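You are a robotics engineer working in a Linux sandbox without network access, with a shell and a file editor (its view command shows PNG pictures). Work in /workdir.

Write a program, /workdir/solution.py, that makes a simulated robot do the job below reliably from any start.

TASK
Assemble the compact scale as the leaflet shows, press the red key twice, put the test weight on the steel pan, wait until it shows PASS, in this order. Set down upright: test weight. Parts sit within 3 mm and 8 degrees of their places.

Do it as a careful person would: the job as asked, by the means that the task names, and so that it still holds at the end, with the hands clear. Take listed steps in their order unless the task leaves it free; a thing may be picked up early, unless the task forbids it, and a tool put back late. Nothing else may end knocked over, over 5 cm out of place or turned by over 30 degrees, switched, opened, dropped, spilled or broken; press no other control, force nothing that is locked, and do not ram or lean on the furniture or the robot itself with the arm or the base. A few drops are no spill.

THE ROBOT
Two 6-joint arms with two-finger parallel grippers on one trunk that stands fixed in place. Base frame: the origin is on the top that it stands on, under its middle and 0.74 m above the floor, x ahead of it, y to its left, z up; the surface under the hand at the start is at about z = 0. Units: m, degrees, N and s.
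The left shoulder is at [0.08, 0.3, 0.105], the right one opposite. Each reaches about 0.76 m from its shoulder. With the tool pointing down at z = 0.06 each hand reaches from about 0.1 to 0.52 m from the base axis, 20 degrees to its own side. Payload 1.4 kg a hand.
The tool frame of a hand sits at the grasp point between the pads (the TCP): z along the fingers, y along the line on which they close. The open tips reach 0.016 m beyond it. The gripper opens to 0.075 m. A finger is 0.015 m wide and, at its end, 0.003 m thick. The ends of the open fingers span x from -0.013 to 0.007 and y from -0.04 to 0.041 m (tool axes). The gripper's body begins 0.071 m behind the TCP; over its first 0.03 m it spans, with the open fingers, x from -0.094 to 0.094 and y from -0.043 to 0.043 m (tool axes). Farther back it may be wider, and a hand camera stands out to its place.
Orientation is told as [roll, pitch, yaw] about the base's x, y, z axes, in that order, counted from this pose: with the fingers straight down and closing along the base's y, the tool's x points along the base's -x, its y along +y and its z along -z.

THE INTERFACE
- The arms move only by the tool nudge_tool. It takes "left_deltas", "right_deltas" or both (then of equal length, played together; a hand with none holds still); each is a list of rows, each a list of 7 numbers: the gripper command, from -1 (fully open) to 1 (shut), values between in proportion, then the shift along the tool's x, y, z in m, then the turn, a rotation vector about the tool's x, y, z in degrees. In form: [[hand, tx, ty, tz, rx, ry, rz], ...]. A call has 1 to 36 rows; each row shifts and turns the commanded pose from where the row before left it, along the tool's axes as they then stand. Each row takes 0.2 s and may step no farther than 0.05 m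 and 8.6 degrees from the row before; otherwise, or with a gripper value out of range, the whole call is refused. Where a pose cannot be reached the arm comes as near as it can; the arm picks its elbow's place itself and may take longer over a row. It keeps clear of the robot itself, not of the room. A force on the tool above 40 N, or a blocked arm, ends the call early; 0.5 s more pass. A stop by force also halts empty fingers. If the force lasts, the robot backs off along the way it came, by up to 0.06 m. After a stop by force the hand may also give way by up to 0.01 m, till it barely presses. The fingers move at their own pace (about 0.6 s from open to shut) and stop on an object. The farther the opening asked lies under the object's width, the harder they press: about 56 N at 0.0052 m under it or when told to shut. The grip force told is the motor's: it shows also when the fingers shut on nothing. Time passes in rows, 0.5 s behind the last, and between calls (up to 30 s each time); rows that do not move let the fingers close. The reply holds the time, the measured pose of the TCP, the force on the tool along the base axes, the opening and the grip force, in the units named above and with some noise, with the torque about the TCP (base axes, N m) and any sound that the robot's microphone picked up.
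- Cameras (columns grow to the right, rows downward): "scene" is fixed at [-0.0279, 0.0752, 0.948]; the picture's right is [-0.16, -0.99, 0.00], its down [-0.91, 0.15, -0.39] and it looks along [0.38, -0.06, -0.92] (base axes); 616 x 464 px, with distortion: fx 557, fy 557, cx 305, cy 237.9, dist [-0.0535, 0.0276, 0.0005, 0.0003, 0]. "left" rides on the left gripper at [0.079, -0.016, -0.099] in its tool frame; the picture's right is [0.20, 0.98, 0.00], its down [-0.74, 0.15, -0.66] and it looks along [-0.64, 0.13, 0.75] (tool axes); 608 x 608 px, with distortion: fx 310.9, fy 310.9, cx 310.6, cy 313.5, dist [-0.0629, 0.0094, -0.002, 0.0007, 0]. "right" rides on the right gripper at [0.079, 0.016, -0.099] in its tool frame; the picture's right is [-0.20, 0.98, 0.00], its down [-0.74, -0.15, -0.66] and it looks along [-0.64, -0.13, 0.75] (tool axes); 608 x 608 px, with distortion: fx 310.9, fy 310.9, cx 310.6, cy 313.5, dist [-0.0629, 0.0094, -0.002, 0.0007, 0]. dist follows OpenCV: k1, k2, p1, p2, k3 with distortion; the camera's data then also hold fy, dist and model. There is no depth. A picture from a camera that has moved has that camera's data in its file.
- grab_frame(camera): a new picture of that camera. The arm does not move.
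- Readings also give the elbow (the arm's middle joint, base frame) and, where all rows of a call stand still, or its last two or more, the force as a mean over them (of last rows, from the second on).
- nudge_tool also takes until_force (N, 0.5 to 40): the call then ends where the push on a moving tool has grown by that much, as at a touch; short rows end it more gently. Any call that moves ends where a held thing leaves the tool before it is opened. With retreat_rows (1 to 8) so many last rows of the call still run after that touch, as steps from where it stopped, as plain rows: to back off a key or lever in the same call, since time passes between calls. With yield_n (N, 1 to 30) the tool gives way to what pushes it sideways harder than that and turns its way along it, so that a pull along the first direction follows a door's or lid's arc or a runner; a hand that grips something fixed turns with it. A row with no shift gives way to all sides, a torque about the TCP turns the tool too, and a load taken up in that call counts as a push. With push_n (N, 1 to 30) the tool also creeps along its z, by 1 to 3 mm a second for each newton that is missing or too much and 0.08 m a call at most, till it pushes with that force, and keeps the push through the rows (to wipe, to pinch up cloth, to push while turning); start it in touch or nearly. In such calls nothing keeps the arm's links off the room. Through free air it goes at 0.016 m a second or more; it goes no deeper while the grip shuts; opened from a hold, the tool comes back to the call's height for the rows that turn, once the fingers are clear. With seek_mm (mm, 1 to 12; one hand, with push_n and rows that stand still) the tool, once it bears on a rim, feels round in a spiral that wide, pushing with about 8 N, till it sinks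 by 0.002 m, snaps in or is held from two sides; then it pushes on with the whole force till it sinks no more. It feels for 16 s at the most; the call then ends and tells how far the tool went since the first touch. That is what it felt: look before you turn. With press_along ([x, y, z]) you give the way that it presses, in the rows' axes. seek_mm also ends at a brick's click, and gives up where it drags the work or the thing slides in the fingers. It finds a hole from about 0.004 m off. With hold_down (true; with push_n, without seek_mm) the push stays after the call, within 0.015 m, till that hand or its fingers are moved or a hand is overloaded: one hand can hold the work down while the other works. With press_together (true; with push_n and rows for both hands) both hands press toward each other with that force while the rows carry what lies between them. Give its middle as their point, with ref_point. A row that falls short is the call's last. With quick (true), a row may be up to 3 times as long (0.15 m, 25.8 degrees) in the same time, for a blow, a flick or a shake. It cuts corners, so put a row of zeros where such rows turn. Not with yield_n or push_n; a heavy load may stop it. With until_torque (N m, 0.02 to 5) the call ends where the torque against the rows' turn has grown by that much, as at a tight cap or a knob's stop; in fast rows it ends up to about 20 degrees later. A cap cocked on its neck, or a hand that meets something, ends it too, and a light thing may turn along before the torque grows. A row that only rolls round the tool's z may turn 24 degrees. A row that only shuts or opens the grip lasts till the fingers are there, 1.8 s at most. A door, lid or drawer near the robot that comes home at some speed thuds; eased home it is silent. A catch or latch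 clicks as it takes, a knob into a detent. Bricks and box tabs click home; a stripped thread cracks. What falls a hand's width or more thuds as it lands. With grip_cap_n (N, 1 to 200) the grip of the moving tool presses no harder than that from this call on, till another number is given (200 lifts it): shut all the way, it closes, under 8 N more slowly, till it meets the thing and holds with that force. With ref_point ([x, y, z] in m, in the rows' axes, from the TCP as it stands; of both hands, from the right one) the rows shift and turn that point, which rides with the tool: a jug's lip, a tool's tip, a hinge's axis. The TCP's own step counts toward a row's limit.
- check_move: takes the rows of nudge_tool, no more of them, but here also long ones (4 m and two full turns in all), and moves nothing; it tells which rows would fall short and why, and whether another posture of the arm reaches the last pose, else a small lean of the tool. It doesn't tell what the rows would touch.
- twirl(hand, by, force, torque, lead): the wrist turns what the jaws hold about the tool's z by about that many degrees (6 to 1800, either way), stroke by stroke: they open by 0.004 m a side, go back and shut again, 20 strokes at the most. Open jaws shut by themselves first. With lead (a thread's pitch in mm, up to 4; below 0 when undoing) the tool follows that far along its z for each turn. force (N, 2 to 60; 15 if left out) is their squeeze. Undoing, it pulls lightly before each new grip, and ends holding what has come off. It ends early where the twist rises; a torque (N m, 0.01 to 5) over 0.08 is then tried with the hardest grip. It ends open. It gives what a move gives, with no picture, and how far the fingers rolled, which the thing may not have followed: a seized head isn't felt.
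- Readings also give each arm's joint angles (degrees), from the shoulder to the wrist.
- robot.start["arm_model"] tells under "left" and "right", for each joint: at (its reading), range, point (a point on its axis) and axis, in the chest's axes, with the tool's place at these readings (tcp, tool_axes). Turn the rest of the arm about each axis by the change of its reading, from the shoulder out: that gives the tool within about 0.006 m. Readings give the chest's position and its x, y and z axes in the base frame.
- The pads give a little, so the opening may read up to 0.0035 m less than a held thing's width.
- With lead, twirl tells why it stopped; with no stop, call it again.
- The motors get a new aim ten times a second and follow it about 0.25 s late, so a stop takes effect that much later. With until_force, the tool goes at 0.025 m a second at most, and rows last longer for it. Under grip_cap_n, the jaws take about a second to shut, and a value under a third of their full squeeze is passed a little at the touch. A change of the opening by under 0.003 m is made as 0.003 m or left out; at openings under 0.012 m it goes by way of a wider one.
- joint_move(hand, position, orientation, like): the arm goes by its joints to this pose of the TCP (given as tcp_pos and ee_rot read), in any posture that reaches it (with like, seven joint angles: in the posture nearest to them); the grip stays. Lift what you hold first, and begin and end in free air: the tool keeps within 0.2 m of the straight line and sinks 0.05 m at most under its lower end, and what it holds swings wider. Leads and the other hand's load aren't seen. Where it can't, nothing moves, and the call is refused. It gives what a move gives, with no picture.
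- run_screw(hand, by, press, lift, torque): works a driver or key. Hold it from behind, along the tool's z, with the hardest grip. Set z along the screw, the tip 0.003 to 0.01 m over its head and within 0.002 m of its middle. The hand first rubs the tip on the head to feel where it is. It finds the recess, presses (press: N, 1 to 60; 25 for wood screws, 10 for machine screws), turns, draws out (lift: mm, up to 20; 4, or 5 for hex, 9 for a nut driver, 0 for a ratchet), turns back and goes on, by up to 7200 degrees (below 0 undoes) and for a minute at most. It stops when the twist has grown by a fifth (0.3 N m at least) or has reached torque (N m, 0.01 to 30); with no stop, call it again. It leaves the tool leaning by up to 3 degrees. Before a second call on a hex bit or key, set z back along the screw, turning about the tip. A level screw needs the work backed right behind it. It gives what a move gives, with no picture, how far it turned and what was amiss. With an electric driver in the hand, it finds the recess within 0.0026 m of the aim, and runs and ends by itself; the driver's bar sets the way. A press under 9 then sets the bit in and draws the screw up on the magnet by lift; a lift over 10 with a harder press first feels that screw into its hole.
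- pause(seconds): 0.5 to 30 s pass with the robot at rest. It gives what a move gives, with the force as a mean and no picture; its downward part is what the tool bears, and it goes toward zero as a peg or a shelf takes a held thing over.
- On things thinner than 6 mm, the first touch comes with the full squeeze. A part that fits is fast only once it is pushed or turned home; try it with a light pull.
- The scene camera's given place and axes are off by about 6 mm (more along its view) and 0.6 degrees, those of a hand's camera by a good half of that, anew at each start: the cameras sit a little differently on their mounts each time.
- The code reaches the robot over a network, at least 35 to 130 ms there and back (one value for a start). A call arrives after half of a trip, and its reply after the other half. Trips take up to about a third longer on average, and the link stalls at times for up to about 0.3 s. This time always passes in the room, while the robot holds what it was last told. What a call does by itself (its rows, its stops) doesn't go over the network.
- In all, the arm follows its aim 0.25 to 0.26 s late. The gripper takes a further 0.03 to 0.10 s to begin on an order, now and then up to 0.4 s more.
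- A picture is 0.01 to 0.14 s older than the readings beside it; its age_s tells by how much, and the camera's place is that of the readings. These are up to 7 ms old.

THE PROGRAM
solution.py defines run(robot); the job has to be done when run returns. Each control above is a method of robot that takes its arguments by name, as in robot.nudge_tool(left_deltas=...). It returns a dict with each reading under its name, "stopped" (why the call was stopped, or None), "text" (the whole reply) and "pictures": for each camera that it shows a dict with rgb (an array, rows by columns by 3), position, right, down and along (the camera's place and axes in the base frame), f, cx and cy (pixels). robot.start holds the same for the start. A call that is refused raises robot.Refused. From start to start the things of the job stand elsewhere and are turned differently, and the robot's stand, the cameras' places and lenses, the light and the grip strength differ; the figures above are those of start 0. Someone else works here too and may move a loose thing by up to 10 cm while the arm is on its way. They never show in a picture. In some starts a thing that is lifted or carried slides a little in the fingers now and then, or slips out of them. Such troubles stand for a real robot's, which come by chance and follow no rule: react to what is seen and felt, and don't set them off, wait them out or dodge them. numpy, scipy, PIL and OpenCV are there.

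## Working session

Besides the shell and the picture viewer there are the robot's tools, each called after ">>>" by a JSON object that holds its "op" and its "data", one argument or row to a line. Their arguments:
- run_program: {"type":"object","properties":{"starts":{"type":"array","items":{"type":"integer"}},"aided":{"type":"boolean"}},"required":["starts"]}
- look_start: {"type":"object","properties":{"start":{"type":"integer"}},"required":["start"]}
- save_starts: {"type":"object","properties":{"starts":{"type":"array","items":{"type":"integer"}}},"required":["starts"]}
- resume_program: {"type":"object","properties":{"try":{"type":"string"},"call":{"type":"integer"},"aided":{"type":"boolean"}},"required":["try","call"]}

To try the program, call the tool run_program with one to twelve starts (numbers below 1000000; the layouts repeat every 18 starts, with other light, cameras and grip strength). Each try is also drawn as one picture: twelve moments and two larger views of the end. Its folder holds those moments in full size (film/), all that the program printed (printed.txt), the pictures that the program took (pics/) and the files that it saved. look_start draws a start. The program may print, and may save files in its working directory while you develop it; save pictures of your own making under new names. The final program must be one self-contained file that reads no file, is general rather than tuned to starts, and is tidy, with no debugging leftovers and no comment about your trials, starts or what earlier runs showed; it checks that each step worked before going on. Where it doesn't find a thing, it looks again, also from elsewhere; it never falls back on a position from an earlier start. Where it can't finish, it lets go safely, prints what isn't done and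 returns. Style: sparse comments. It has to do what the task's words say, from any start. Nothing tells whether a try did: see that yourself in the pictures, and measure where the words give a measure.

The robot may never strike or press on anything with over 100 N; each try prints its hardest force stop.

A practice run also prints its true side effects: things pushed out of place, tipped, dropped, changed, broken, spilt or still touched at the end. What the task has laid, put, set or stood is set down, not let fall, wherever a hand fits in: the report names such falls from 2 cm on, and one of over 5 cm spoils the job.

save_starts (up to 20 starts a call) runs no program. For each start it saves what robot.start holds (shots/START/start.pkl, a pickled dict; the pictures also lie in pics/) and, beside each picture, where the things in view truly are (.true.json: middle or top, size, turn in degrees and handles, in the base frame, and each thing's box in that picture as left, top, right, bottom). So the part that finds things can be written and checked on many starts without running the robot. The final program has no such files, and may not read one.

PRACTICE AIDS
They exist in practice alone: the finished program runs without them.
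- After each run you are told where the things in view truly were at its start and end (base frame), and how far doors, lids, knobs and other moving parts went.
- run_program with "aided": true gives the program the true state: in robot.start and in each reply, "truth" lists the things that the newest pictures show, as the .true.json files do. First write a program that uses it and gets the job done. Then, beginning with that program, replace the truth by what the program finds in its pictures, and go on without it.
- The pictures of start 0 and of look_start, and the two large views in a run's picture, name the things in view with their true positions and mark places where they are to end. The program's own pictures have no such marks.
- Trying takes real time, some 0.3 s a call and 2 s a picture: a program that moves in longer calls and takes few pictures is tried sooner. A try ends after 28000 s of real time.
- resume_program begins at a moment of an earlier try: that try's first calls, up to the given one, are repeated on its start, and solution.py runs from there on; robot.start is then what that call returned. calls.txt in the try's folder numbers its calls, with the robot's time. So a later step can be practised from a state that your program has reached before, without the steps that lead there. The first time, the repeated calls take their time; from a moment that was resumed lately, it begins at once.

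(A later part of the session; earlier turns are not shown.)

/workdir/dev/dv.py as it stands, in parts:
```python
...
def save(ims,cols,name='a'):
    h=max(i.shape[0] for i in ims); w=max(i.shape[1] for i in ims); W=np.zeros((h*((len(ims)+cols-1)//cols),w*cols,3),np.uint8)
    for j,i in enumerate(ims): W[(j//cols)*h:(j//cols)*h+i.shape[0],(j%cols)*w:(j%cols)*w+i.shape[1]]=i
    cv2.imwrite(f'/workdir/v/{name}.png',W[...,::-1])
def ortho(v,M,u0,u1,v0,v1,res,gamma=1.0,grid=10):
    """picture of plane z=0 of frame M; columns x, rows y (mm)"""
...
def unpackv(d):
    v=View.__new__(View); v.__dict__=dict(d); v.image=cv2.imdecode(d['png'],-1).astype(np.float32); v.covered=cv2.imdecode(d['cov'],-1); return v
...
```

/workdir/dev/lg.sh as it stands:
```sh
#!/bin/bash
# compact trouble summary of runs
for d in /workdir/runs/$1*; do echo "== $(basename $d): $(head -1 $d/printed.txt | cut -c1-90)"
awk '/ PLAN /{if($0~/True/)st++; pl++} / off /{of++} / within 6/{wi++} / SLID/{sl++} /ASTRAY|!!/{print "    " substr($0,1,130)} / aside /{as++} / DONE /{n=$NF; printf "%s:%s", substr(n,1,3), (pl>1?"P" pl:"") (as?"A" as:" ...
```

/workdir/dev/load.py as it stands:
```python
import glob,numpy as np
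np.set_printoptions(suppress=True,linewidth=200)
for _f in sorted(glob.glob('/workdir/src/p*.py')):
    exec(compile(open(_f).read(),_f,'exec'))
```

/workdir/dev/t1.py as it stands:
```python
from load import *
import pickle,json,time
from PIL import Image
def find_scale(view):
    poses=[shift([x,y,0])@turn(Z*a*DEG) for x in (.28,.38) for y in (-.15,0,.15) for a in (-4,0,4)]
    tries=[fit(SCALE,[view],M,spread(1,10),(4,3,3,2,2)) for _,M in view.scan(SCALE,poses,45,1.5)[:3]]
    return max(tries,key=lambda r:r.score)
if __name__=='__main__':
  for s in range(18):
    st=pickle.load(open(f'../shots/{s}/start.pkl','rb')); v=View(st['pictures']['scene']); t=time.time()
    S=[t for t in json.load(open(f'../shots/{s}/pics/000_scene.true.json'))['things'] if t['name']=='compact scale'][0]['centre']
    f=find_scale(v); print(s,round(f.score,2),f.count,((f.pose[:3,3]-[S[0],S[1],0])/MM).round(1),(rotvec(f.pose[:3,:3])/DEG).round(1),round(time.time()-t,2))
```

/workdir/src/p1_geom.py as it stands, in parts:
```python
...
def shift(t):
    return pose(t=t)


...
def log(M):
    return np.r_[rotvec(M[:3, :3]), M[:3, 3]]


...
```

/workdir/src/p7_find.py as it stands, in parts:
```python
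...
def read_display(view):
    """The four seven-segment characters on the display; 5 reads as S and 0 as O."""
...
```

```bash
cd /workdir; cat src/p9_job.py
```

```text
# ---------------------------------------------------------------- the job

class Astray(Failed):
    """A part is not where it was thought to be."""


class Part:
    """A part and its pose. While it is held, grasp is the tool's pose in its frame, and taken is that at the pick."""

    def __init__(self, kind, M):
        self.kind, self.pose = kind, M
        self.arm, self.grasp, self.taken, self.origin, self.width = None, None, None, None, 0.0

    @property
    def solids(self):
        return [move(self.pose, corners) for corners in self.kind.solids]

    @property
    def middle(self):
        return move(self.pose, self.kind.middle)

    def bulk(self):
        """Points all over the hand and the part in it."""
        return np.vstack([skin(self.width, self.arm.side), move(inv(self.grasp), self.kind.points)])


def miss(kind, M, goal):
    """How far a part at M is from the goal: the shift of its middle and its turn, in world axes."""
    twin = min(kind.twins, key=lambda twin: norm(rotvec((M @ twin)[:3, :3] @ goal[:3, :3].T)))
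    R = aligning(goal[:3, 2], M[:3, 2]) if kind.round else (M @ twin)[:3, :3] @ goal[:3, :3].T
    return move(M, kind.middle) - move(goal, kind.middle), rotvec(R)


def centred(grasp, planned):
    """The grasp that results when the fingers close on a part and square it up."""
    return planned @ exp(log(inv(planned) @ grasp) * [0, 1, 0, 1, 0, 1])


def clearance(tool, points, terrain):
    """The lift from the given pose after which the points are clear of everything near them."""
    return shift(Z * (max(0, -terrain.gaps(tool[None], points)[0, 2]) + 4 * MM))


class Job:
    SPOTS = np.array([(-0.15, 0.06), (-0.12, 0.25), (0.04, 0.28), (0.04, 0.14), (-0.05, 0.17)])
    UNSEEN = solid(rectangle(-30, 0, 230, 420), 0, 72)
    # At the pads, with z along the camera's line of sight, which one picture tells little about.
    SIGHT = shift(PAD) @ turn(-35 * DEG * Y)
    SLIPS = [pose(rot(Y * pitch * DEG), X * x * MM) for pitch in (0, -10, 10, -22, 22, -36, 36) for x in (0, -4, 4, -9, 9)]
    NUDGES = np.array([(0, 0, 0), (0, 0, 0), (0, -1.2, 0), (0, 1.2, 0), (1.2, 0, 0), (-1.2, 0, 0)]) * MM
    ORDER = (BATTERY, GUARD, SEAL, SUPPORT, COVER, PAN, LEVEL, WEIGHT)

    def __init__(self, robot):
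        self.robot = robot
        scale = find_scale(View(robot.start["pictures"]["scene"]))
        if scale.score < 0.5:
            raise Failed("the scale is not to be seen")
        base = inv(pose(rot(Z * rotvec(scale.pose[:3, :3])[2]), scale.pose[:3, 3] * [1, 1, 0]))
        self.arms = [Arm(robot, side, base) for side in SIDES]
        self.stand = [move(base, corners) for corners in STAND]
        self.clutter = [BODY, *FITTINGS, *PEGS, *self.stand]
        self.todo = [seat.kind for seat in ASSEMBLY + [WEIGHING]]
        self.loose, self.fitted, self.unseen = [], [], True

    def solids(self, but=None):
        return [corners for part in self.loose + self.fitted if part is not but for corners in part.solids]

    def terrain(self, but=None):
        return Terrain([PLANK, *LEAFLET, *self.clutter, *self.solids(but), *[self.UNSEEN] * self.unseen])

    def isolate(self, view, part):
        """The view with everything near the part covered, save what it stands on."""
        on_deck = (np.abs(part.middle[:2]) < BODY[:, :2].max(0)).all()
        return view if on_deck else view.without(self.clutter + self.solids(part), 1)

    # ------------------------------------------------------------ getting about

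    def travel(self, arm, goals, terrain, points=None):
        """Takes the hand to the first of the goals to which there is a free way."""
        self.make_room(arm)
        for goal in goals:
            way = route(arm, goal, terrain, skin(arm.opening, arm.side) if points is None else points)
            if way is not None:
                arm.parked = False
                return arm.run(way + way[-1:])
        return False

    def make_room(self, arm):
        for other in self.arms:
            if other is not arm:
                self.park(other)

    def park(self, arm):
        if not arm.parked:
            arm.fix, arm.opening = np.eye(4), arm.OPEN
            way = route(arm, arm.place(arm.rest), self.terrain(), skin(arm.opening, arm.side))
            arm.run(way or [q for q in (raised(arm, arm.tool, 0.06), arm.rest) if q is not None])
            arm.parked = True

    def look(self, arm):
        arm.fix = np.eye(4)
        view = arm.look()
        view.known = arm.register(view, self.solids())
        keep(view, self)  #dbg
        return view

    def observe(self, arm, point, distance, earlier=(), slant=25):
        """A view of the point from a new direction, in a list that is empty if there is none."""
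        arm.fix, arm.opening, terrain = np.eye(4), arm.OPEN, self.terrain()
        if self.travel(arm, vantages(arm, np.asarray(point), distance, terrain, earlier, slant), terrain):
            return [self.look(arm)]
        return []

    def close_ups(self, arm, part, slant):
        views = []
        for _ in range(2):
            views += self.observe(arm, part.middle, 0.165 + max(0, part.kind.middle[2] - 0.01) * 1.5, views, slant)
        return views

    # ------------------------------------------------------------ finding

    def calibrate(self, arm):
        views = []
        for x, distance in [(0, 0.26), (-0.02, 0.21), (0.02, 0.2), (-0.03, 0.19), (0, 0.19)] * 2:
            views += self.observe(arm, [x, 0, DECK], distance, views, 20)
            note("cal", arm.side, views[-1].known, views[-1].score)  #dbg
            if len(arm.sightings) >= 5:
                return views
        raise Failed("the %s camera does not find the scale" % arm.side)

    def survey(self):
        """Finds all loose parts anew."""
        before, self.loose, self.unseen, views, missing = self.loose, [], True, [], list(self.todo)
        for attempt in range(3):
            for arm, sign in zip(self.arms, (1, -1)):
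                if not arm.sightings:
                    views += self.calibrate(arm)
                for x, y in self.SPOTS + attempt * np.array([-0.03, 0.03]):
                    views += self.observe(arm, [x, sign * y, BOARD], 0.25, views * attempt, 10 + 10 * attempt)
            for view in views:
                if not view.known:
                    view.pose = view.arm.predict(view.joints)[0]
            for kind in sorted(missing, key=self.ORDER.index):
                clear = [view.without(self.clutter + self.solids(), 1) for view in views]
                found = detect(kind, clear, [part.pose for part in before if part.kind is kind])
                note("found", kind.name, found and found.score, found and versus(self, Part(kind, found.pose)))  #dbg
                if found:
                    self.loose.append(Part(kind, found.pose))
                    missing.remove(kind)
            if not missing:
                self.unseen = False
                return
        raise Failed("the %s cannot be found" % missing[0].name)

    def inspect(self, arm, part):
        """Measures a part from near by, and checks that its neighbours have not been moved."""
        views = self.close_ups(arm, part, 28)
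        for other in self.loose:
            if norm(other.middle - part.middle) < 0.16 and views:
                clear = clearest([self.isolate(view, other) for view in views], other.kind, other.pose, 2)
                if clear:
                    found = (polish if other is part else measure)(other.kind, clear, other.pose)
                    note("inspect", other.kind.name, found.score, found.count, miss(other.kind, found.pose, other.pose)[0] / MM, versus(self, Part(other.kind, found.pose)))  #dbg
                    if found.score < other.kind.least - 0.1:
                        raise Astray("the %s is not where it was" % other.kind.name)
                    if other is part:
                        part.pose = found.pose

    def feel(self, part):
        arm = part.arm
        if arm.width < part.width - 7 * MM:
            part.arm = None
            self.withdraw(arm)
            raise Astray("the %s has slipped from the hand" % part.kind.name)

    def regard(self, part):
        """Looks how a held part sits in the hand, and where that is; tells whether it can be made out."""
        self.feel(part)
        arm, kind = part.arm, part.kind
        part.pose = arm.tool @ inv(part.grasp)
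        view = self.look(arm)

        def refit(grasp, degrees):
            about = adjoint(grasp @ self.SIGHT)
            return fit(kind.shape, [view], arm.tool @ inv(grasp), about @ spread([0.7, degrees, 0.7], [1.2, 0.5, 0.3]) @ about.T)

        found = refit(part.taken, 2)
        if found.score < 0.7:
            slid = max((refit(part.taken @ self.SIGHT @ slip @ inv(self.SIGHT), 4) for slip in self.SLIPS),
                       key=lambda result: result.score * result.count)
            note("  wide", found.score, found.count, slid.score, slid.count, log(shift(-PAD) @ inv(part.taken) @ inv(slid.pose) @ arm.tool @ shift(PAD)) / UNITS)  #dbg
            if slid.score > max(found.score + 0.2, 0.64) and slid.count > 1.25 * found.count:
                note("SLID")  #dbg
                found, part.taken = slid, inv(slid.pose) @ arm.tool
        note("held", view.known, view.score, found.score, found.count, log(shift(-PAD) @ inv(part.taken) @ inv(found.pose) @ arm.tool @ shift(PAD)) / UNITS, arm.width / MM, versus(self, Part(kind, found.pose)))  #dbg
        seen = found.score > 0.3
        part.grasp = inv(found.pose) @ arm.tool if seen else part.grasp
        part.pose = arm.tool @ inv(part.grasp)
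        mark(view, part)  #dbg
        return seen

    def shows(self, arm, word, looks):
        """Waits for the display to show the word."""
        views = []
        for attempt in range(looks):
            if attempt % 3 == 0:
                views += self.observe(arm, DISPLAY, 0.15, views, 15)
            else:
                self.robot.pause(seconds=0.5 + 0.2 * attempt)
                views.append(self.look(arm))
            note("display", word, views and read_display(views[-1]))  #dbg
            if views and read_display(views[-1]) == word:
                return True
        return False

    # ------------------------------------------------------------ handling

    def pick(self, part, step):
        """Takes the part and lifts it; tells whether the hand could get there."""
        arm, kind, planned, terrain = step.arm, part.kind, inv(part.pose) @ step.tool, self.terrain()
        self.make_room(arm)
        arm.opening = min(step.width + REACHING, arm.OPEN)
        rise = clearance(step.tool, skin(arm.opening, arm.side), terrain)
        if not all(arm.allows([arm.joints(tool)]) for tool in (step.tool, step.place)):
            return False
        if not self.travel(arm, [shift(12 * MM * Z) @ rise @ step.tool], terrain):
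            return False
        for _ in range(3):
            arm.descend(rise @ part.pose @ planned, 3 * MM, 4 * MM)
            view = self.isolate(self.look(arm), part)
            about = adjoint(inv(part.pose) @ shift(part.middle))
            found = fit(kind.shape, [view], part.pose, about @ spread([1, 1, 2], [2, 2, 0.5]) @ about.T)
            off = (arm.tool - rise @ found.pose @ planned)[:3, 3]
            note("hover", view.known, found.score, found.count, miss(kind, found.pose, part.pose)[0] / MM, off / MM)  #dbg
            if found.score < kind.least - 0.15:
                raise Astray("the %s is not under the hand" % kind.name)
            part.pose = found.pose
            if norm(off[:2]) < 3 * MM:
                break
        arm.descend(part.pose @ planned, 1.8 * MM, 1.3 * MM)
        part.arm, part.width, part.origin = arm, step.width, part.pose
        note("down", log(inv(part.pose @ planned) @ arm.tool) / UNITS)  #dbg
        arm.grip(max(0, step.width - kind.squeeze), grip_cap_n=kind.force)
        if kind is SEAL and arm.width > step.width - MM:
            arm.grip(arm.width - 3.5 * MM)
        note("shut", arm.width / MM, step.width / MM, arm.reply[arm.side + "_grasp_force"])  #dbg
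        if not -6 * MM < arm.width - step.width < 3 * MM:
            self.release(part, REACHING)
            raise Astray("the fingers missed the %s" % kind.name)
        self.look(arm)
        part.grasp = part.taken = centred(inv(part.pose) @ arm.tool, planned)
        arm.load, arm.unsure = kind.weight, 10.0
        arm.glide(shift(Z * (0.025 + arm.load * 1.5 * MM)) @ arm.tool, pace=0.3)
        self.regard(part)
        return True

    def withdraw(self, arm):
        arm.load, arm.unsure = 0.0, 10.0
        way = [raised(arm, arm.tool, height) for height in (0.008, 0.02, 0.04)]
        arm.run([q for q in way if q is not None] or [arm.aim], 0.4)

    def release(self, part, spare):
        arm, part.arm = part.arm, None
        arm.grip(part.width + spare, grip_cap_n=200)
        self.withdraw(arm)

    def carry(self, part, goal):
        """Brings the held part over the goal; gives the lift that is left to go down, or None."""
        arm, terrain = part.arm, self.terrain(part)
        rise = clearance(goal @ part.grasp, part.bulk(), terrain)
        high = shift(10 * MM * Z) @ rise @ goal @ part.grasp
        if np.isfinite(strain(arm, np.array([high, goal @ part.grasp]))).all():
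            near = norm((arm.tool - high)[:2, 3]) < 8 * MM and norm(log(inv(high) @ arm.tool)[:3]) < 6 * DEG
            if near or self.travel(arm, [high], terrain, part.bulk()):
                return rise
        self.feel(part)
        return None

    def set_aside(self, part, first=()):
        """Sets the held part down on a free spot."""
        arm, kind, terrain = part.arm, part.kind, self.terrain(part)

        def others():
            goals = [goal for goal, _ in stages(kind, part.pose, terrain)] + [part.origin]
            for lift in (0, 4 * MM, 9 * MM):
                options = [grasp_costs(arm, kind, shift(lift * Z) @ goal, terrain, part.grasp[None], np.array([part.width]), REACHING)
                           for goal in goals]
                for cost, tool in sorted(options, key=lambda option: option[0][0])[:8]:
                    if np.isfinite(cost[0]):
                        yield tool[0] @ inv(part.grasp)

        for goal in itertools.chain(first, others()):
            rise = self.carry(part, goal)
            if rise is not None:
                self.regard(part)
                arm.descend(rise @ goal @ part.grasp, 3 * MM, 4 * MM)
                arm.glide(goal @ part.grasp, free=False)
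                arm.push(1.5 + arm.load)
                upright = pose(aligning(goal[:3, 2], Z) @ goal[:3, :3], goal[:3, 3]) if goal[2, 2] > 0.7 else goal
                part.pose = shift(Z * (floor(goal[:3, 3]) - move(upright, kind.corners)[:, 2].min())) @ upright
                note("aside", goal[:3, 3] / MM)  #dbg
                return self.release(part, REACHING)
        raise Failed("there is no place to set the %s down" % kind.name)

    def aim(self, part, goal):
        """Lines the held part up just above the goal; gives the lift that is left to go down, or None."""
        for attempt in range(4):
            rise = self.carry(part, goal)
            if rise is None:
                return None
            part.arm.descend(rise @ goal @ part.grasp, 1.5 * MM, 3 * MM)
            seen = self.regard(part)
            off, turned = miss(part.kind, part.pose, rise @ goal)
            note("off", off / MM, turned / DEG)  #dbg
            if seen and norm(off[:2]) < 1.5 * MM and off[2] > -3.5 * MM and norm(turned) < 2 * DEG:
                return rise
        return None

    def lower(self, part, goal, rise, seat):
        """Lowers the held part into its seat and pushes it home; tells whether it got there."""
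        arm, start = part.arm, part.arm.tool

        def within(height):
            seen = self.regard(part)
            off, turned = miss(part.kind, part.pose, goal)
            note("within", height / MM, off / MM, turned / DEG, arm.reply[arm.side + "_ft_force"], arm.heard)  #dbg
            return seen and off[2] < height and norm(off[:2]) < 2.7 * MM and norm(turned) < 5 * DEG

        arm.heard, entry = "", min(rise[2, 3], (start - goal @ part.grasp)[2, 3]) - 3 * MM
        arm.glide(shift(entry * Z) @ goal @ part.grasp, goal @ part.grasp, free=False)
        if within(6.5 * MM) or "snap" in arm.heard:
            for force in seat.pushes:
                if "snap" in arm.heard or not arm.push(force + arm.load):
                    break
                note("push", force, *[a / u for a, u in zip(miss(part.kind, arm.tool @ inv(part.grasp), goal), (MM, DEG))], arm.reply[arm.side + "_ft_force"], arm.heard)  #dbg
            arm.push(0.5 + arm.load)
            if "snap" in arm.heard or within(1.2 * MM if seat.snaps else 2.5 * MM):
                return True
        arm.glide(shift(5 * MM * Z) @ start)
        return False

    def insert(self, part, goal, seat):
        """Puts the held part into its seat, if that can be done with the present grasp."""
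        arm, kind, taken, bias = part.arm, part.kind, part.taken, np.zeros(3)
        for nudge in self.NUDGES:
            if part.taken is not taken:
                cost, tool = grasp_costs(arm, kind, seat.pose, self.terrain(part), part.grasp[None], np.array([part.width]), LEAVING)
                if not np.isfinite(cost[0]):
                    return False
                goal, taken = tool[0] @ inv(part.grasp), part.taken
            aimed = shift(bias if bias.any() else nudge) @ goal
            rise = self.aim(part, aimed)
            if part.taken is taken:
                if rise is None:
                    return False
                if self.lower(part, aimed, rise, seat):
                    return True
                # A part that has landed on a rim is highest on that side.
                high = np.cross(Z, miss(kind, part.pose, aimed)[1])
                bias = (aimed - goal)[:3, 3] - 1.2 * MM * unit(high) if norm(high) > 3.5 * DEG else np.zeros(3)
        return False

    def seated(self, arm, part, seat):
        """Checks by sound or by sight that a part that was let go sits in its seat."""
        kind, part.pose = part.kind, seat.pose
        if "snap" in arm.heard:
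            return True
        views = self.close_ups(arm, part, 30)
        there = fit(kind.shape, views, seat.pose, spread(1.5, 0.8), (4, 3, 2, 2))
        found = there if there.score > SURE else polish(kind, views, seat.pose)
        off, turned = miss(kind, found.pose, seat.pose)
        note("SEATED", kind.name, there.score, *[a / u for a, u in zip(miss(kind, there.pose, seat.pose), (MM, DEG))], found.score, off / MM, turned / DEG, versus(self, Part(kind, there.pose)))  #dbg
        if found.score < there.score + 0.15 and there.score > 0.4:
            off, turned = miss(kind, there.pose, seat.pose)
        elif found.score < 0.4:
            raise Astray("the %s is not in its place" % kind.name)
        part.pose = found.pose
        return norm(off) < 2.5 * MM and norm(turned) < 6 * DEG

    def fetch(self, seat):
        """Picks up a part for the seat; gives it, the move that was chosen and the part's goal."""
        def moves(part):
            return plan(self.arms, part.kind, part.pose, seat.pose, self.terrain(part))

        options = [(step, part) for part in self.loose if part.kind is seat.kind for step in itertools.islice(moves(part), 1)]
        for first, part in sorted(options, key=lambda option: option[0].cost):
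            self.inspect(first.arm, part)
            for step in itertools.islice(moves(part), 40):
                note("PLAN", part.kind.name, step.arm.side, step.cost, step.staged, step.width, step.goal[:3, 3] / MM, step.tool[:3, 2])  #dbg
                goal = step.place @ inv(step.tool) @ part.pose
                if self.pick(part, step):
                    return part, step, goal
        raise Failed("there is no way to take the %s" % seat.kind.name)

    # ------------------------------------------------------------ the steps

    def install(self, seat):
        for _ in range(8):
            try:
                part, step, goal = self.fetch(seat)
                if step.staged or not self.insert(part, goal, seat):
                    self.set_aside(part, [goal] * step.staged)
                    continue
                self.release(part, LEAVING)
                if self.seated(step.arm, part, seat):
                    note("DONE", part.kind.name)  #dbg
                    part.pose = seat.pose
                    self.loose.remove(part)
                    self.fitted.append(part)
                    self.todo.remove(part.kind)
                    return
            except Astray as trouble:
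                note("ASTRAY", trouble)  #dbg
                self.survey()
        raise Failed("the %s does not go into its place" % seat.kind.name)

    def press(self, word):
        """Presses the red key once, after which the display shows the word."""
        for force in (4, 7, 11):
            terrain = self.terrain()
            options = [(cost + extra, arm, tool) for arm in self.arms for extra, cost, tool in zip(
                TOUCH.costs, *grasp_costs(arm, TOUCH, shift(KEY), terrain, TOUCH.grasps, TOUCH.widths, 0))]
            for cost, arm, tool in sorted(options, key=lambda option: option[0]):
                self.make_room(arm)
                arm.opening = 0.0
                if np.isfinite(cost) and self.travel(arm, [shift(20 * MM * Z) @ tool], terrain):
                    break
            else:
                raise Failed("there is no way to the red key")
            self.look(arm)
            arm.heard = ""
            arm.descend(tool, 2 * MM, 2 * MM)
            arm.push(force, 6 * MM + (arm.tool - tool)[2, 3])
            note("pressing", force, (arm.tool - tool)[:3, 3] / MM, arm.reply[arm.side + "_ft_force"], arm.heard)  #dbg
            arm.glide(shift(20 * MM * Z) @ tool, pace=0.5)
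            if self.shows(arm, word, 4) or "click" in arm.heard:
                return
        raise Failed("the red key does not respond")

    def wait_for_pass(self):
        if not any(self.shows(arm, "PASS", 8) for arm in sorted(self.arms, key=lambda arm: arm.parked)):
            raise Failed("the display does not show PASS")

    def clear_away(self):
        """Sets down whatever is still held, and takes both hands back."""
        for part in self.loose:
            if part.arm:
                self.set_aside(part)
        for arm in self.arms:
            self.park(arm)


def run(robot):
    steps = [("find the parts", Job.survey)]
    steps += [("fit the " + seat.kind.name, partial(Job.install, seat=seat)) for seat in ASSEMBLY]
    steps += [("press the red key", partial(Job.press, word="CAL")),
              ("press the red key again", partial(Job.press, word="SOOO")),
              ("put the test weight on the pan", partial(Job.install, seat=WEIGHING)),
              ("wait for PASS", Job.wait_for_pass)]
    job = None
    try:
        job = Job(robot)
        _STATE["job"] = job  #dbg
        while steps:
            steps[0][1](job)
            del steps[0]
        print("The scale is assembled and shows PASS.")
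    except (Failed, robot.Refused) as trouble:
        print("Stopped: %s. Not done: %s." % (trouble, "; ".join(name for name, _ in steps)))
    try:
        if job:
            job.clear_away()
    except (Failed, robot.Refused) as trouble:
        print("The hands are not clear: %s." % trouble)
```

```bash
cd /workdir; ls runs; bash dev/lg.sh 025; ls runs/025*4*; cat dev/sv.py dev/rs.py
```

```text
002_start0
003_start6
004_start1
005_start1
006_start2
007_start10
007_start15
007_start8
008_start1
009_start0
009_start5
010_start11
010_start14
010_start15
010_start4
010_start5
010_start6
011_start8
012_start2
012_start8
013_start8
014_start2
014_start8
015_start2
016_start2
016_start3
017_start2
017_start3
018_start2
018_start3
019_start9
020_start9
021_start9
022_start0
022_start3
023_start0
023_start1
023_start5
023_start6
024_start1
024_start4
024_start5
024_start6
025_start1
025_start10
025_start4
025_start6
025_start7
025_start8
== 025_start1: Stopped: row 23 steps farther than a row can; nothing moved. Not done: fit the bubble leve
    c70 v21 ASTRAY the battery is not where it was
bat: bat:P2A1 cov:     c242 v63 !! nudge_tool None [('left hand out of reach, approached as far as the arm can', 'row 21 (row 21: the arm would meet the 
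 | rest P1 A1 o0 w0 S0
== 025_start10: Stopped: row 3 steps farther than a row can; nothing moved. Not done: fit the dust seal; f
bat: bat: cov: lev:     c210 v54 ASTRAY the dust seal is not under the hand
    c370 v101 ASTRAY the dust seal is not where it was
 | rest P6 A2 o14 w7 S2
== 025_start4: Stopped: the display does not show PASS. Not done: wait for PASS.
bat: bat:P2A1 cov: lev:     c222 v59 ASTRAY the dust seal is not where it was
sea: gua: sup:P2A1 pan: wei:P2o4w2  | rest P0 A0 o0 w0 S0
== 025_start6: Stopped: there is no way to take the bubble level. Not done: fit the bubble level; fit the
bat:     c105 v29 ASTRAY the bubble level is not where it was
bat:P2A1 cov:o4w2  | rest P1 A0 o0 w0 S0
== 025_start7: The scale is assembled and shows PASS.
bat: bat: cov:o3 lev: sea: gua: sup: pan: wei:  | rest P0 A0 o0 w0 S0
== 025_start8: The scale is assembled and shows PASS.
bat:     c108 v29 ASTRAY the battery is not under the hand
bat:P2 cov: lev: sea:o3w2 gua: sup: pan:P2A1o9w7     c503 v134 !! nudge_tool stopped in row 3 (left hand): the force on the tool passed its limit at 40 N (the readings are from after 
wei:  | rest P0 A0 o0 w0 S0
calls.txt
film
film.png
log.pkl
log.txt
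pics
printed.txt
solution.py
from dv import *
import sys
KK={k.name:k for k in (BATTERY,COVER,LEVEL,SEAL,GUARD,SUPPORT,PAN,WEIGHT)}
def show(run,idx,half=110,size=400,cols=4,gamma=.8):
    D=pickle.load(open(glob.glob(f'/workdir/runs/{run}*/log.pkl')[0],'rb')); ims=[]
    for i in idx:
        v=unpackv(D['V'][i]); tool=v.pose@inv(v.camera)
        if hasattr(v,'mark'): k=KK[v.mark[0]]; c=move(v.mark[1],k.middle); uv=v.edges(k.shape,v.mark[1]).pixels
        else: c=move(tool,[0,0,.03]); uv=np.vstack([np.zeros((0,2))]+[v.edges(KK[n].shape,M,5).pixels for n,M in v.parts])
        im=crop(v,c,half,size,gamma,uv); cv2.putText(im,str(i),(3,14),0,.5,(255,255,0)); ims.append(im)
    save(ims,cols)
if __name__=='__main__':
    o=dict(a.split('=') for a in sys.argv[2:] if '=' in a)
    show(sys.argv[1],[int(a) for a in sys.argv[2:] if '=' not in a],**{k:float(v) if k=='gamma' else int(v) for k,v in o.items()})
from sv import *
def note(*a): pass
class Fake:
    Refused=Exception
    def __init__(s): s.start=pickle.load(open('/workdir/shots/5/start.pkl','rb'))
    def check_move(s,**k): return dict(text='')
def state(run,i):
    D=pickle.load(open(glob.glob(f'/workdir/runs/{run}/log.pkl')[0],'rb')); v=unpackv(D['V'][i])
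    job=Job.__new__(Job); R=Fake(); job.robot=R; job.arms=[Arm(R,s,D['base']) for s in SIDES]
    job.stand=[move(D['base'],c) for c in STAND]; job.clutter=[BODY,*FITTINGS,*PEGS,*job.stand]; job.unseen=False; job.fitted=[]
    job.loose=[Part(KK[n],M) for n,M in v.parts]
    for a in job.arms:
        for w in D['V'][:i+1]:
            if w['side']==a.side and w.get('known'): a.sightings.append((w['joints'],w['pose'],spread(.1,.5)))
        a.calibrate()
    arm=job.arms[SIDES.index(v.side)]; arm.q=v.joints-arm.play(v.joints); arm.aim=arm.q.copy(); arm.width=arm.opening=v.width
    arm.fix=v.pose@inv(v.camera)@inv(arm.tool)
    part=None
    if hasattr(v,'mark'):
        part=min([p for p in job.loose if p.kind.name==v.mark[0]],key=lambda p:norm(p.pose[:3,3]-v.mark[1][:3,3])); part.pose=v.mark[1]
        part.arm=arm; part.grasp=part.taken=inv(part.pose)@arm.tool; part.width=v.width+.001
    return job,arm,part,v
if __name__=='__main__':
    job,arm,part,v=state('023_start5',51)
    T=job.terrain(part); goal=ASSEMBLY[3].pose
    print(arm.q/DEG, arm.chain.low/DEG, arm.chain.high/DEG, arm.tool.round(3))
    print(T.gaps(arm.tool[None],part.bulk()))
    for inw in (0,.06):
        for h in (0,.025,.05,.08):
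            q=raised(arm,arm.tool,h,inw); print(inw,h,q is not None and (q/DEG).round(),q is not None and T.gaps((arm.fix@arm.place(q))[None],part.bulk()).round(3))
```

```bash
cd /workdir/runs; grep -n "" 025_start4/log.txt | sed -n '/DONE steel pan/,$p' | cut -c1-200; tail -5 025_start4/printed.txt; cat ../dev/dv.py
```

```text
227:c429 v113 DONE steel pan
228:c435 v114    align [-0.3 -0.3 1.6] [-0.1 0.2 -0.1]
229:c436 v114 pressing 4 [-1.3 0.6 -7.5] [0.8 -1.1 4.5] click
230:c440 v115 display CAL CAL
231:c444 v116    align [-0.9 0.2 -0.7] [0.1 0.2 -0.1]
232:c445 v116 pressing 4 [-1.8 0.9 -6.8] [0.6 -2.2 6.0] click
233:c449 v117 display SOOO SOOO
234:c457 v119 inspect test weight 0.65 221 [-0.4 -0.1 0.6] err[-0.3 -0.9 1.1] tilt 90
235:c457 v119 PLAN test weight right 4.83 False 0.04 [-4.0 0.0 55.5] [0.1 0.5 -0.8]
236:c462 v119    align [0.0 0.4 -1.2] [0.1 0.4 0.4]
237:c463 v120 hover True 0.70 166 [-0.6 -1.9 0.5] [-0.6 3.2 -2.3]
238:c465 v120    align [-0.3 0.4 -0.4] [0.1 0.2 -0.0]
239:c466 v121 hover True 0.72 166 [0.1 -0.2 0.2] [-1.0 1.1 -0.6]
240:c467 v121    align [-0.8 1.1 -0.4] [0.3 -0.1 0.4]
241:c467 v121 down [-0.1 -0.3 -0.4 -0.8 0.9 0.9]
242:c468 v121 shut 37.30 38.00 59.50
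243:c471 v123   wide 0.55 90 0.55 90 [-0.0 0.4 0.2 -0.2 -1.1 -0.5]
244:c471 v123 held True 0.87 0.55 90 [-0.0 0.4 0.2 -0.2 -1.1 -0.5] 37.30 err[-1.0 -2.3 0.8] tilt 89
245:c475 v123    align [-0.7 -0.7 -3.2] [-0.0 0.8 -0.0]
246:c477 v123    align [-0.2 -0.8 -1.8] [0.3 0.4 -0.1]
247:c478 v124 held False 0.17 0.82 135 [-0.3 0.7 -0.2 -0.1 -0.8 -0.3] 37.30 err[-2.5 -2.0 -1.7] tilt 1
248:c478 v124 off [-1.5 0.0 -5.2] [0.5 0.7 0.0]
249:c480 v124    align [0.7 -1.8 1.2] [0.2 -0.1 -0.3]
250:c482 v124    align [-0.3 0.2 -1.1] [-0.1 0.0 -0.1]
251:c483 v125 held False 0.26 0.77 128 [-0.3 0.7 -0.2 -0.1 -0.8 -0.3] 37.30 err[-2.8 -1.1 -1.7] tilt 1
252:c483 v125 off [0.2 0.9 -1.2] [-0.2 -0.1 -0.0]
253:c485 v126 held False 0.32 0.81 134 [-0.3 0.6 -0.3 -0.2 -0.8 -0.2] 37.30 err[-2.8 -1.0 -1.8] tilt 1
254:c485 v126 within 6.50 [0.2 1.0 -0.3] [-0.1 -0.2 -0.0] [-1.1 1.9 -5.0] 
255:c486 v126 push 2 [-0.8 -0.2 -3.6] [0.1 0.9 0.0] [-1.1 -1.3 1.2] 
256:c488 v127 held False 0.19 0.78 129 [-0.3 0.6 -0.3 -0.2 -0.7 -0.3] 37.30 err[-3.3 -1.6 -3.2] tilt 0
257:c488 v127 within 2.50 [-0.3 0.4 -3.7] [-0.1 0.6 -0.0] [0.0 5.0 1.2] 
258:c496 v129 SEATED test weight 0.40 [0.4 0.2 0.9] [-0.4 0.6 0.0] 0.72 [2.7 2.2 0.2] [-0.3 0.2 0.0] err[-2.6 -1.8 1.4] tilt 0
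259:c502 v131 inspect test weight 0.69 241 [-0.1 -0.0 0.1] err[-0.4 0.2 0.8] tilt 0
260:c502 v131 PLAN test weight left 0.41 False 0.04 [-4.0 0.0 55.5] [0.3 0.1 -1.0]
261:c509 v131    align [-0.1 0.5 -0.4] [0.2 -0.0 0.2]
262:c510 v132 hover True 0.64 123 [0.1 -0.4 -0.3] [0.2 1.3 -0.4]
263:c511 v132    align [-2.0 -0.5 0.9] [0.1 0.1 -0.1]
264:c513 v132    align [-0.3 0.8 0.9] [0.1 0.1 0.2]
265:c513 v132 down [0.1 -0.1 -0.1 0.3 -0.8 -0.8]
266:c514 v132 shut 37.30 38.00 60.10
267:c517 v134   wide 0.70 111 0.70 111 [0.2 -0.2 -0.0 -0.1 -0.4 0.0]
268:c517 v134 held True 1.00 0.70 111 [0.2 -0.2 -0.0 -0.1 -0.4 0.0] 37.30 err[0.5 -0.1 0.5] tilt 2
269:c522 v134    align [0.0 1.0 0.6] [0.1 0.0 0.1]
270:c523 v135   wide 0.58 92 0.57 101 [-0.4 18.3 -0.2 4.9 -0.1 4.9]
271:c523 v135 held True 0.97 0.58 92 [0.6 0.2 0.2 -0.2 -0.1 -0.0] 37.30 err[0.3 -0.5 1.2] tilt 1
272:c523 v135 off [-2.7 -1.5 0.7] [-0.1 0.9 0.0]
273:c525 v135    align [-0.1 0.3 0.5] [-0.0 0.1 0.0]
274:c526 v136   wide 0.58 91 0.57 101 [-0.5 18.6 -0.2 5.0 -0.0 4.8]
275:c526 v136 held True 0.97 0.58 91 [0.6 0.2 0.1 -0.2 -0.2 -0.1] 37.30 err[0.3 -0.3 0.7] tilt 1
276:c526 v136 off [0.3 -0.3 0.2] [-0.1 -0.0 0.0]
277:c528 v137   wide 0.59 93 0.56 99 [-0.5 18.6 -0.3 4.9 -0.2 4.8]
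278:c528 v137 held True 0.97 0.59 93 [0.5 0.2 0.1 -0.2 -0.2 -0.1] 37.30 err[0.2 -0.1 0.9] tilt 1
279:c528 v137 within 6.50 [0.2 -0.1 0.4] [-0.2 -0.1 -0.0] [1.4 -1.4 -2.9] 
280:c529 v137 push 2 [-0.7 0.8 -0.9] [0.4 0.0 -0.0] [1.6 0.3 2.5] 
281:c531 v138   wide 0.55 86 0.55 97 [-0.5 18.7 -0.2 4.9 -0.2 4.8]
282:c531 v138 held True 0.98 0.55 86 [0.3 0.0 0.0 -0.1 -0.3 -0.2] 37.30 err[0.1 -0.2 0.7] tilt 0
283:c531 v138 within 2.50 [0.1 -0.2 0.2] [-0.2 -0.3 -0.0] [-0.9 0.2 0.3] 
284:c539 v140 SEATED test weight 0.66 [0.2 -0.1 0.4] [-0.4 0.1 0.0] 0.68 [0.2 -0.1 0.6] [-0.5 0.1 0.0] err[0.2 -0.1 0.9] tilt 0
285:c539 v140 DONE test weight
286:c542 v141 display PASS SOOO
287:c544 v142 display PASS SOOO
288:c546 v143 display PASS SOOO
289:c549 v144 display PASS SOOO
290:c551 v145 display PASS SOOO
291:c553 v146 display PASS SOOO
292:c556 v147 display PASS SOOO
293:c558 v148 display PASS SOOO
294:c563 v149 display PASS SOOO
295:c565 v150 display PASS SOOO
296:c567 v151 display PASS SOOO
297:c570 v152 display PASS SOOO
298:c572 v153 display PASS SOOO
299:c574 v154 display PASS SOOO
300:c577 v155 display PASS SOOO
301:c579 v156 display PASS SOOO
Stopped: the display does not show PASS. Not done: wait for PASS.
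calls 581 views 157 t 888.3 real 1239
from load import *
from t1 import find_scale
import pickle,time
def ori(arm,p,yaw,tilt,az=None):
    f=arm.foot[:3,3]
    az=np.arctan2(p[1]-f[1],p[0]-f[0]) if az is None else az*DEG
    return pose(rot(tilt*DEG*np.array([np.sin(az),-np.cos(az),0]))@rot(yaw*DEG*Z)@DOWN,p)
def go(arm,p,yaw,tilt,az=None):
    arm.fix=np.eye(4); q=arm.joints(ori(arm,np.array(p,float),yaw,tilt,az))
    if arm.chain.margin(q)<2*DEG: print('UNREACH',arm.side,p,yaw,tilt); return False
    if not arm.allows([q]): print('SELF',p,yaw,tilt); return False
    return arm.run([q,q])
def pack(v,**k):
    return dict(pic=dict(rgb=v.image.astype(np.uint8),f=v.focal[0],fy=v.focal[1],cx=v.centre[0],cy=v.centre[1],dist=v.dist,position=v.pose[:3,3],right=v.pose[:3,0],down=v.pose[:3,1],along=v.pose[:3,2]),side=v.arm.side,joints=v.joints,tool=v.pose@inv(v.arm.camera),width=v.arm.width,**k)
def setup(robot,L):
    f=find_scale(View(robot.start['pictures']['scene'])); S=f.pose; base=inv(pose(rot(Z*rotvec(S[:3,:3])[2]),S[:3,3]*[1,1,0]))
    arms=[Arm(robot,s,base) for s in SIDES]; park=[a.q.copy() for a in arms]
    for a,sg,pk in zip(arms,(1,-1),park):
        for p,yaw,tilt,az in (((0,.04,.135),-80,20,-40),((-.04,-.0,.12),-140,15,-70),((0,-.02,.11),-30,25,-60),((.03,.03,.135),40,25,0),((.05,0,.11),10,10,-40),((0,0,.11),-90,25,-100)):
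            if go(a,[p[0],p[1]*sg,p[2]],yaw*sg,tilt,az*sg):
                v=a.look(); before=v.pose; t=time.time(); ok=a.register(v); d=log(inv(before@inv(a.camera))@v.pose@inv(a.camera))
                print(a.side,ok,round(v.score,2),(d[:3]/DEG).round(2),(d[3:]/MM).round(1),round(time.time()-t,1)); L.append(pack(v,tag='cal'))
        a.run([pk])
    return arms,park
def unpack(l): return View(l['pic'])
def dots(v,uv,S=2,col=(255,0,255),im=None,gamma=1.0,r=10):
    if im is None: im=cv2.resize((255*(v.image/255)**gamma).astype(np.uint8),None,fx=S,fy=S,interpolation=cv2.INTER_CUBIC)
    for u in uv: cv2.circle(im,tuple(((u+.5)*S*16-8).round().astype(int)),r,col,-1,cv2.LINE_AA,4)
    return im
def save(ims,cols,name='a'):
    h=max(i.shape[0] for i in ims); w=max(i.shape[1] for i in ims); W=np.zeros((h*((len(ims)+cols-1)//cols),w*cols,3),np.uint8)
    for j,i in enumerate(ims): W[(j//cols)*h:(j//cols)*h+i.shape[0],(j%cols)*w:(j%cols)*w+i.shape[1]]=i
    cv2.imwrite(f'/workdir/v/{name}.png',W[...,::-1])
def ortho(v,M,u0,u1,v0,v1,res,gamma=1.0,grid=10):
    """picture of plane z=0 of frame M; columns x, rows y (mm)"""
    U,V=np.meshgrid(np.arange(u0,u1,res),np.arange(v0,v1,res)); im=v.sample(v.project(move(M,np.stack([U,V,0*U],-1)*MM)))
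    im=(255*(im/255)**gamma).astype(np.uint8)
    if grid:
      for u in range(int(np.ceil(u0/grid))*grid,u1,grid):
        for w in range(int(np.ceil(v0/grid))*grid,v1,grid):
            cv2.circle(im,(int(round((u-u0)/res)),int(round((w-v0)/res))),2 if u==0 or w==0 else 1,(255,0,0) if u==0 or w==0 else (255,255,0),-1)
    return im
def loadviews(f):
    out=[]
    for d in pickle.load(open(f,'rb')):
        v=View.__new__(View); v.__dict__=d; out.append(v)
    return out
def stack(Vs,M,u0,u1,v0,v1,res,gamma=1.0,grid=10,maxd=9):
    U,V=np.meshgrid(np.arange(u0,u1,res),np.arange(v0,v1,res)); P=move(M,np.stack([U,V,0*U],-1)*MM); A=[]
    for v in Vs:
        uv=v.project(P); ok=v.shows(uv)&(v.flatten(P)[1]<maxd)&(v.flatten(P)[1]>.03)
        if ok.mean()>.05: im=v.sample(uv).astype(np.float16); im[~ok]=np.nan; A.append(im)
    A=np.sort(np.array(A),0); n=np.isfinite(A).sum(0); im=np.nan_to_num(np.take_along_axis(A,(n//2)[None],0)[0]).astype(np.float32)
    im=(255*(im/255)**gamma).astype(np.uint8)
    for u in range(int(np.ceil(u0/grid))*grid,u1,grid):
        for w in range(int(np.ceil(v0/grid))*grid,v1,grid):
            cv2.circle(im,(int(round((u-u0)/res)),int(round((w-v0)/res))),2 if u%(5*grid)==0 and w%(5*grid)==0 else 1,(255,0,0) if u%(5*grid)==0 or w%(5*grid)==0 else (255,255,0),-1)
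    return im
def fixed(base):
    robot=[solid(circle(60),0,600)]+[c for y in (-300,300) for c in (solid(rectangle(60,y,40,102),0,20),solid(circle(52)+[60,y],0,110))]
    return [solid(rectangle(0,0,135,260),0,9),BODY,*PEGS,*FITTINGS,*[move(base,c) for c in robot],*LEAFLET]
def visit(arm,tools,terrain):
    arm.fix=np.eye(4)
    for M in tools:
        way=route(arm,M,terrain,skin(arm.opening,arm.side))
        if way is not None:
            arm.run(way+[way[-1]]); return True
    return False
def packv(v,**k):
    d={a:b for a,b in v.__dict__.items() if a not in('arm','image','covered')}; d['side']=v.arm.side; d['camera']=v.arm.camera
    d['png']=cv2.imencode('.png',v.image.astype(np.uint8))[1]; d['cov']=cv2.imencode('.png',v.covered)[1]; d.update(k); return d
def unpackv(d):
    v=View.__new__(View); v.__dict__=dict(d); v.image=cv2.imdecode(d['png'],-1).astype(np.float32); v.covered=cv2.imdecode(d['cov'],-1); return v
import glob
def dataset(runs=('009_start0','010_start*')):
    for r in runs:
        for f in sorted(glob.glob(f'/workdir/runs/{r}/log.pkl')):
            D=pickle.load(open(f,'rb')); D['name']=f.split('/')[-2]; yield D
def crop(v,c,half,size=300,gamma=.8,uv=()):
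    u=v.project(c); S=size/(2*half); U,W=np.meshgrid(np.arange(size)/S-half+u[0],np.arange(size)/S-half+u[1])
    im=cv2.remap(v.image,U.astype(np.float32),W.astype(np.float32),cv2.INTER_CUBIC); im=(255*(np.clip(im,0,255)/255)**gamma).astype(np.uint8)
    for p in uv: cv2.circle(im,tuple(((p-u+half)*S*16).round().astype(int)),12,(255,0,255),-1,cv2.LINE_AA,4)
    return im
```

View /workdir/runs/025_start4/film.png

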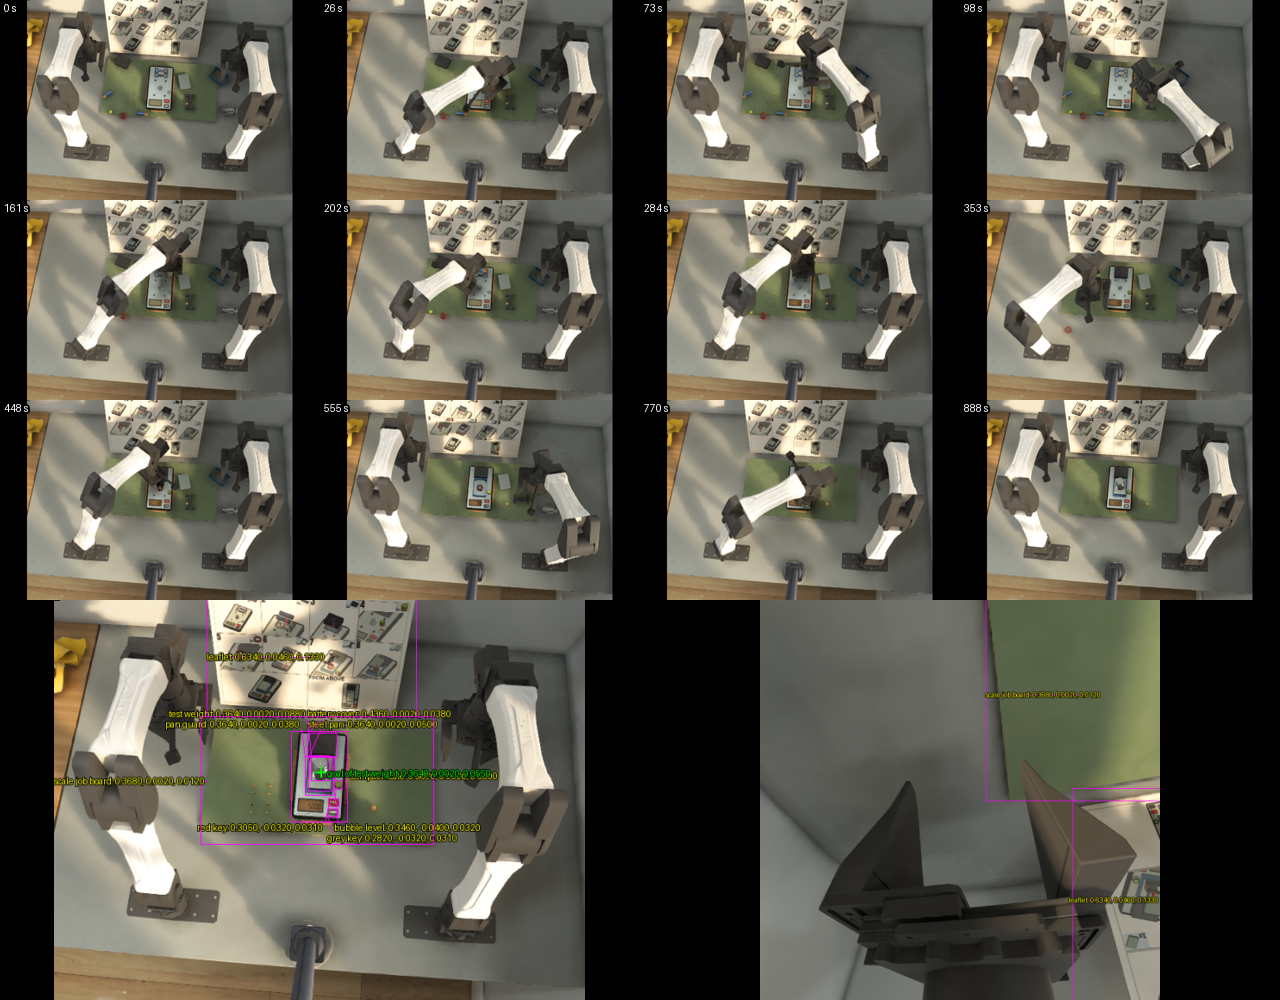

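```bash
cd /workdir/dev; cat load.py; cat > dsp.py <<'E'
from sv import *
D=pickle.load(open(glob.glob(f'/workdir/runs/{sys.argv[1]}*/log.pkl')[0],'rb')); ims=[]
for i in range(int(sys.argv[2]),int(sys.argv[3])):
    v=unpackv(D['V'][i]); im=ortho(v,shift([0,0,.0306]),-92,-55,-16,48,.25,.8,0).transpose(1,0,2)[::-1,::-1].copy()
    cv2.putText(im,'%d %s'%(i,read_display(v)),(3,14),0,.5,(255,255,0)); ims.append(im)
save(ims,5)
E
python3 dsp.py 025_start4 115 145; grep -n "" ../runs/025_start4/calls.txt | sed -n '445,545p' | cut -c1-80 | awk 'NR%6==0'
```

```text
import glob,numpy as np
np.set_printoptions(suppress=True,linewidth=200)
for _f in sorted(glob.glob('/workdir/src/p*.py')):
    exec(compile(open(_f).read(),_f,'exec'))
450:450 675.1 s check_move
456:456 688.0 s nudge_tool
462:462 694.6 s nudge_tool
468:468 702.4 s nudge_tool
474:474 713.4 s nudge_tool
480:480 721.1 s nudge_tool
486:486 727.8 s nudge_tool
492:492 737.4 s nudge_tool
498:498 747.7 s nudge_tool
504:504 762.0 s nudge_tool
510:510 771.2 s grab_frame
516:516 781.4 s nudge_tool
522:522 794.7 s nudge_tool
528:528 801.1 s grab_frame
534:534 809.9 s check_move
540:540 820.6 s check_move
```

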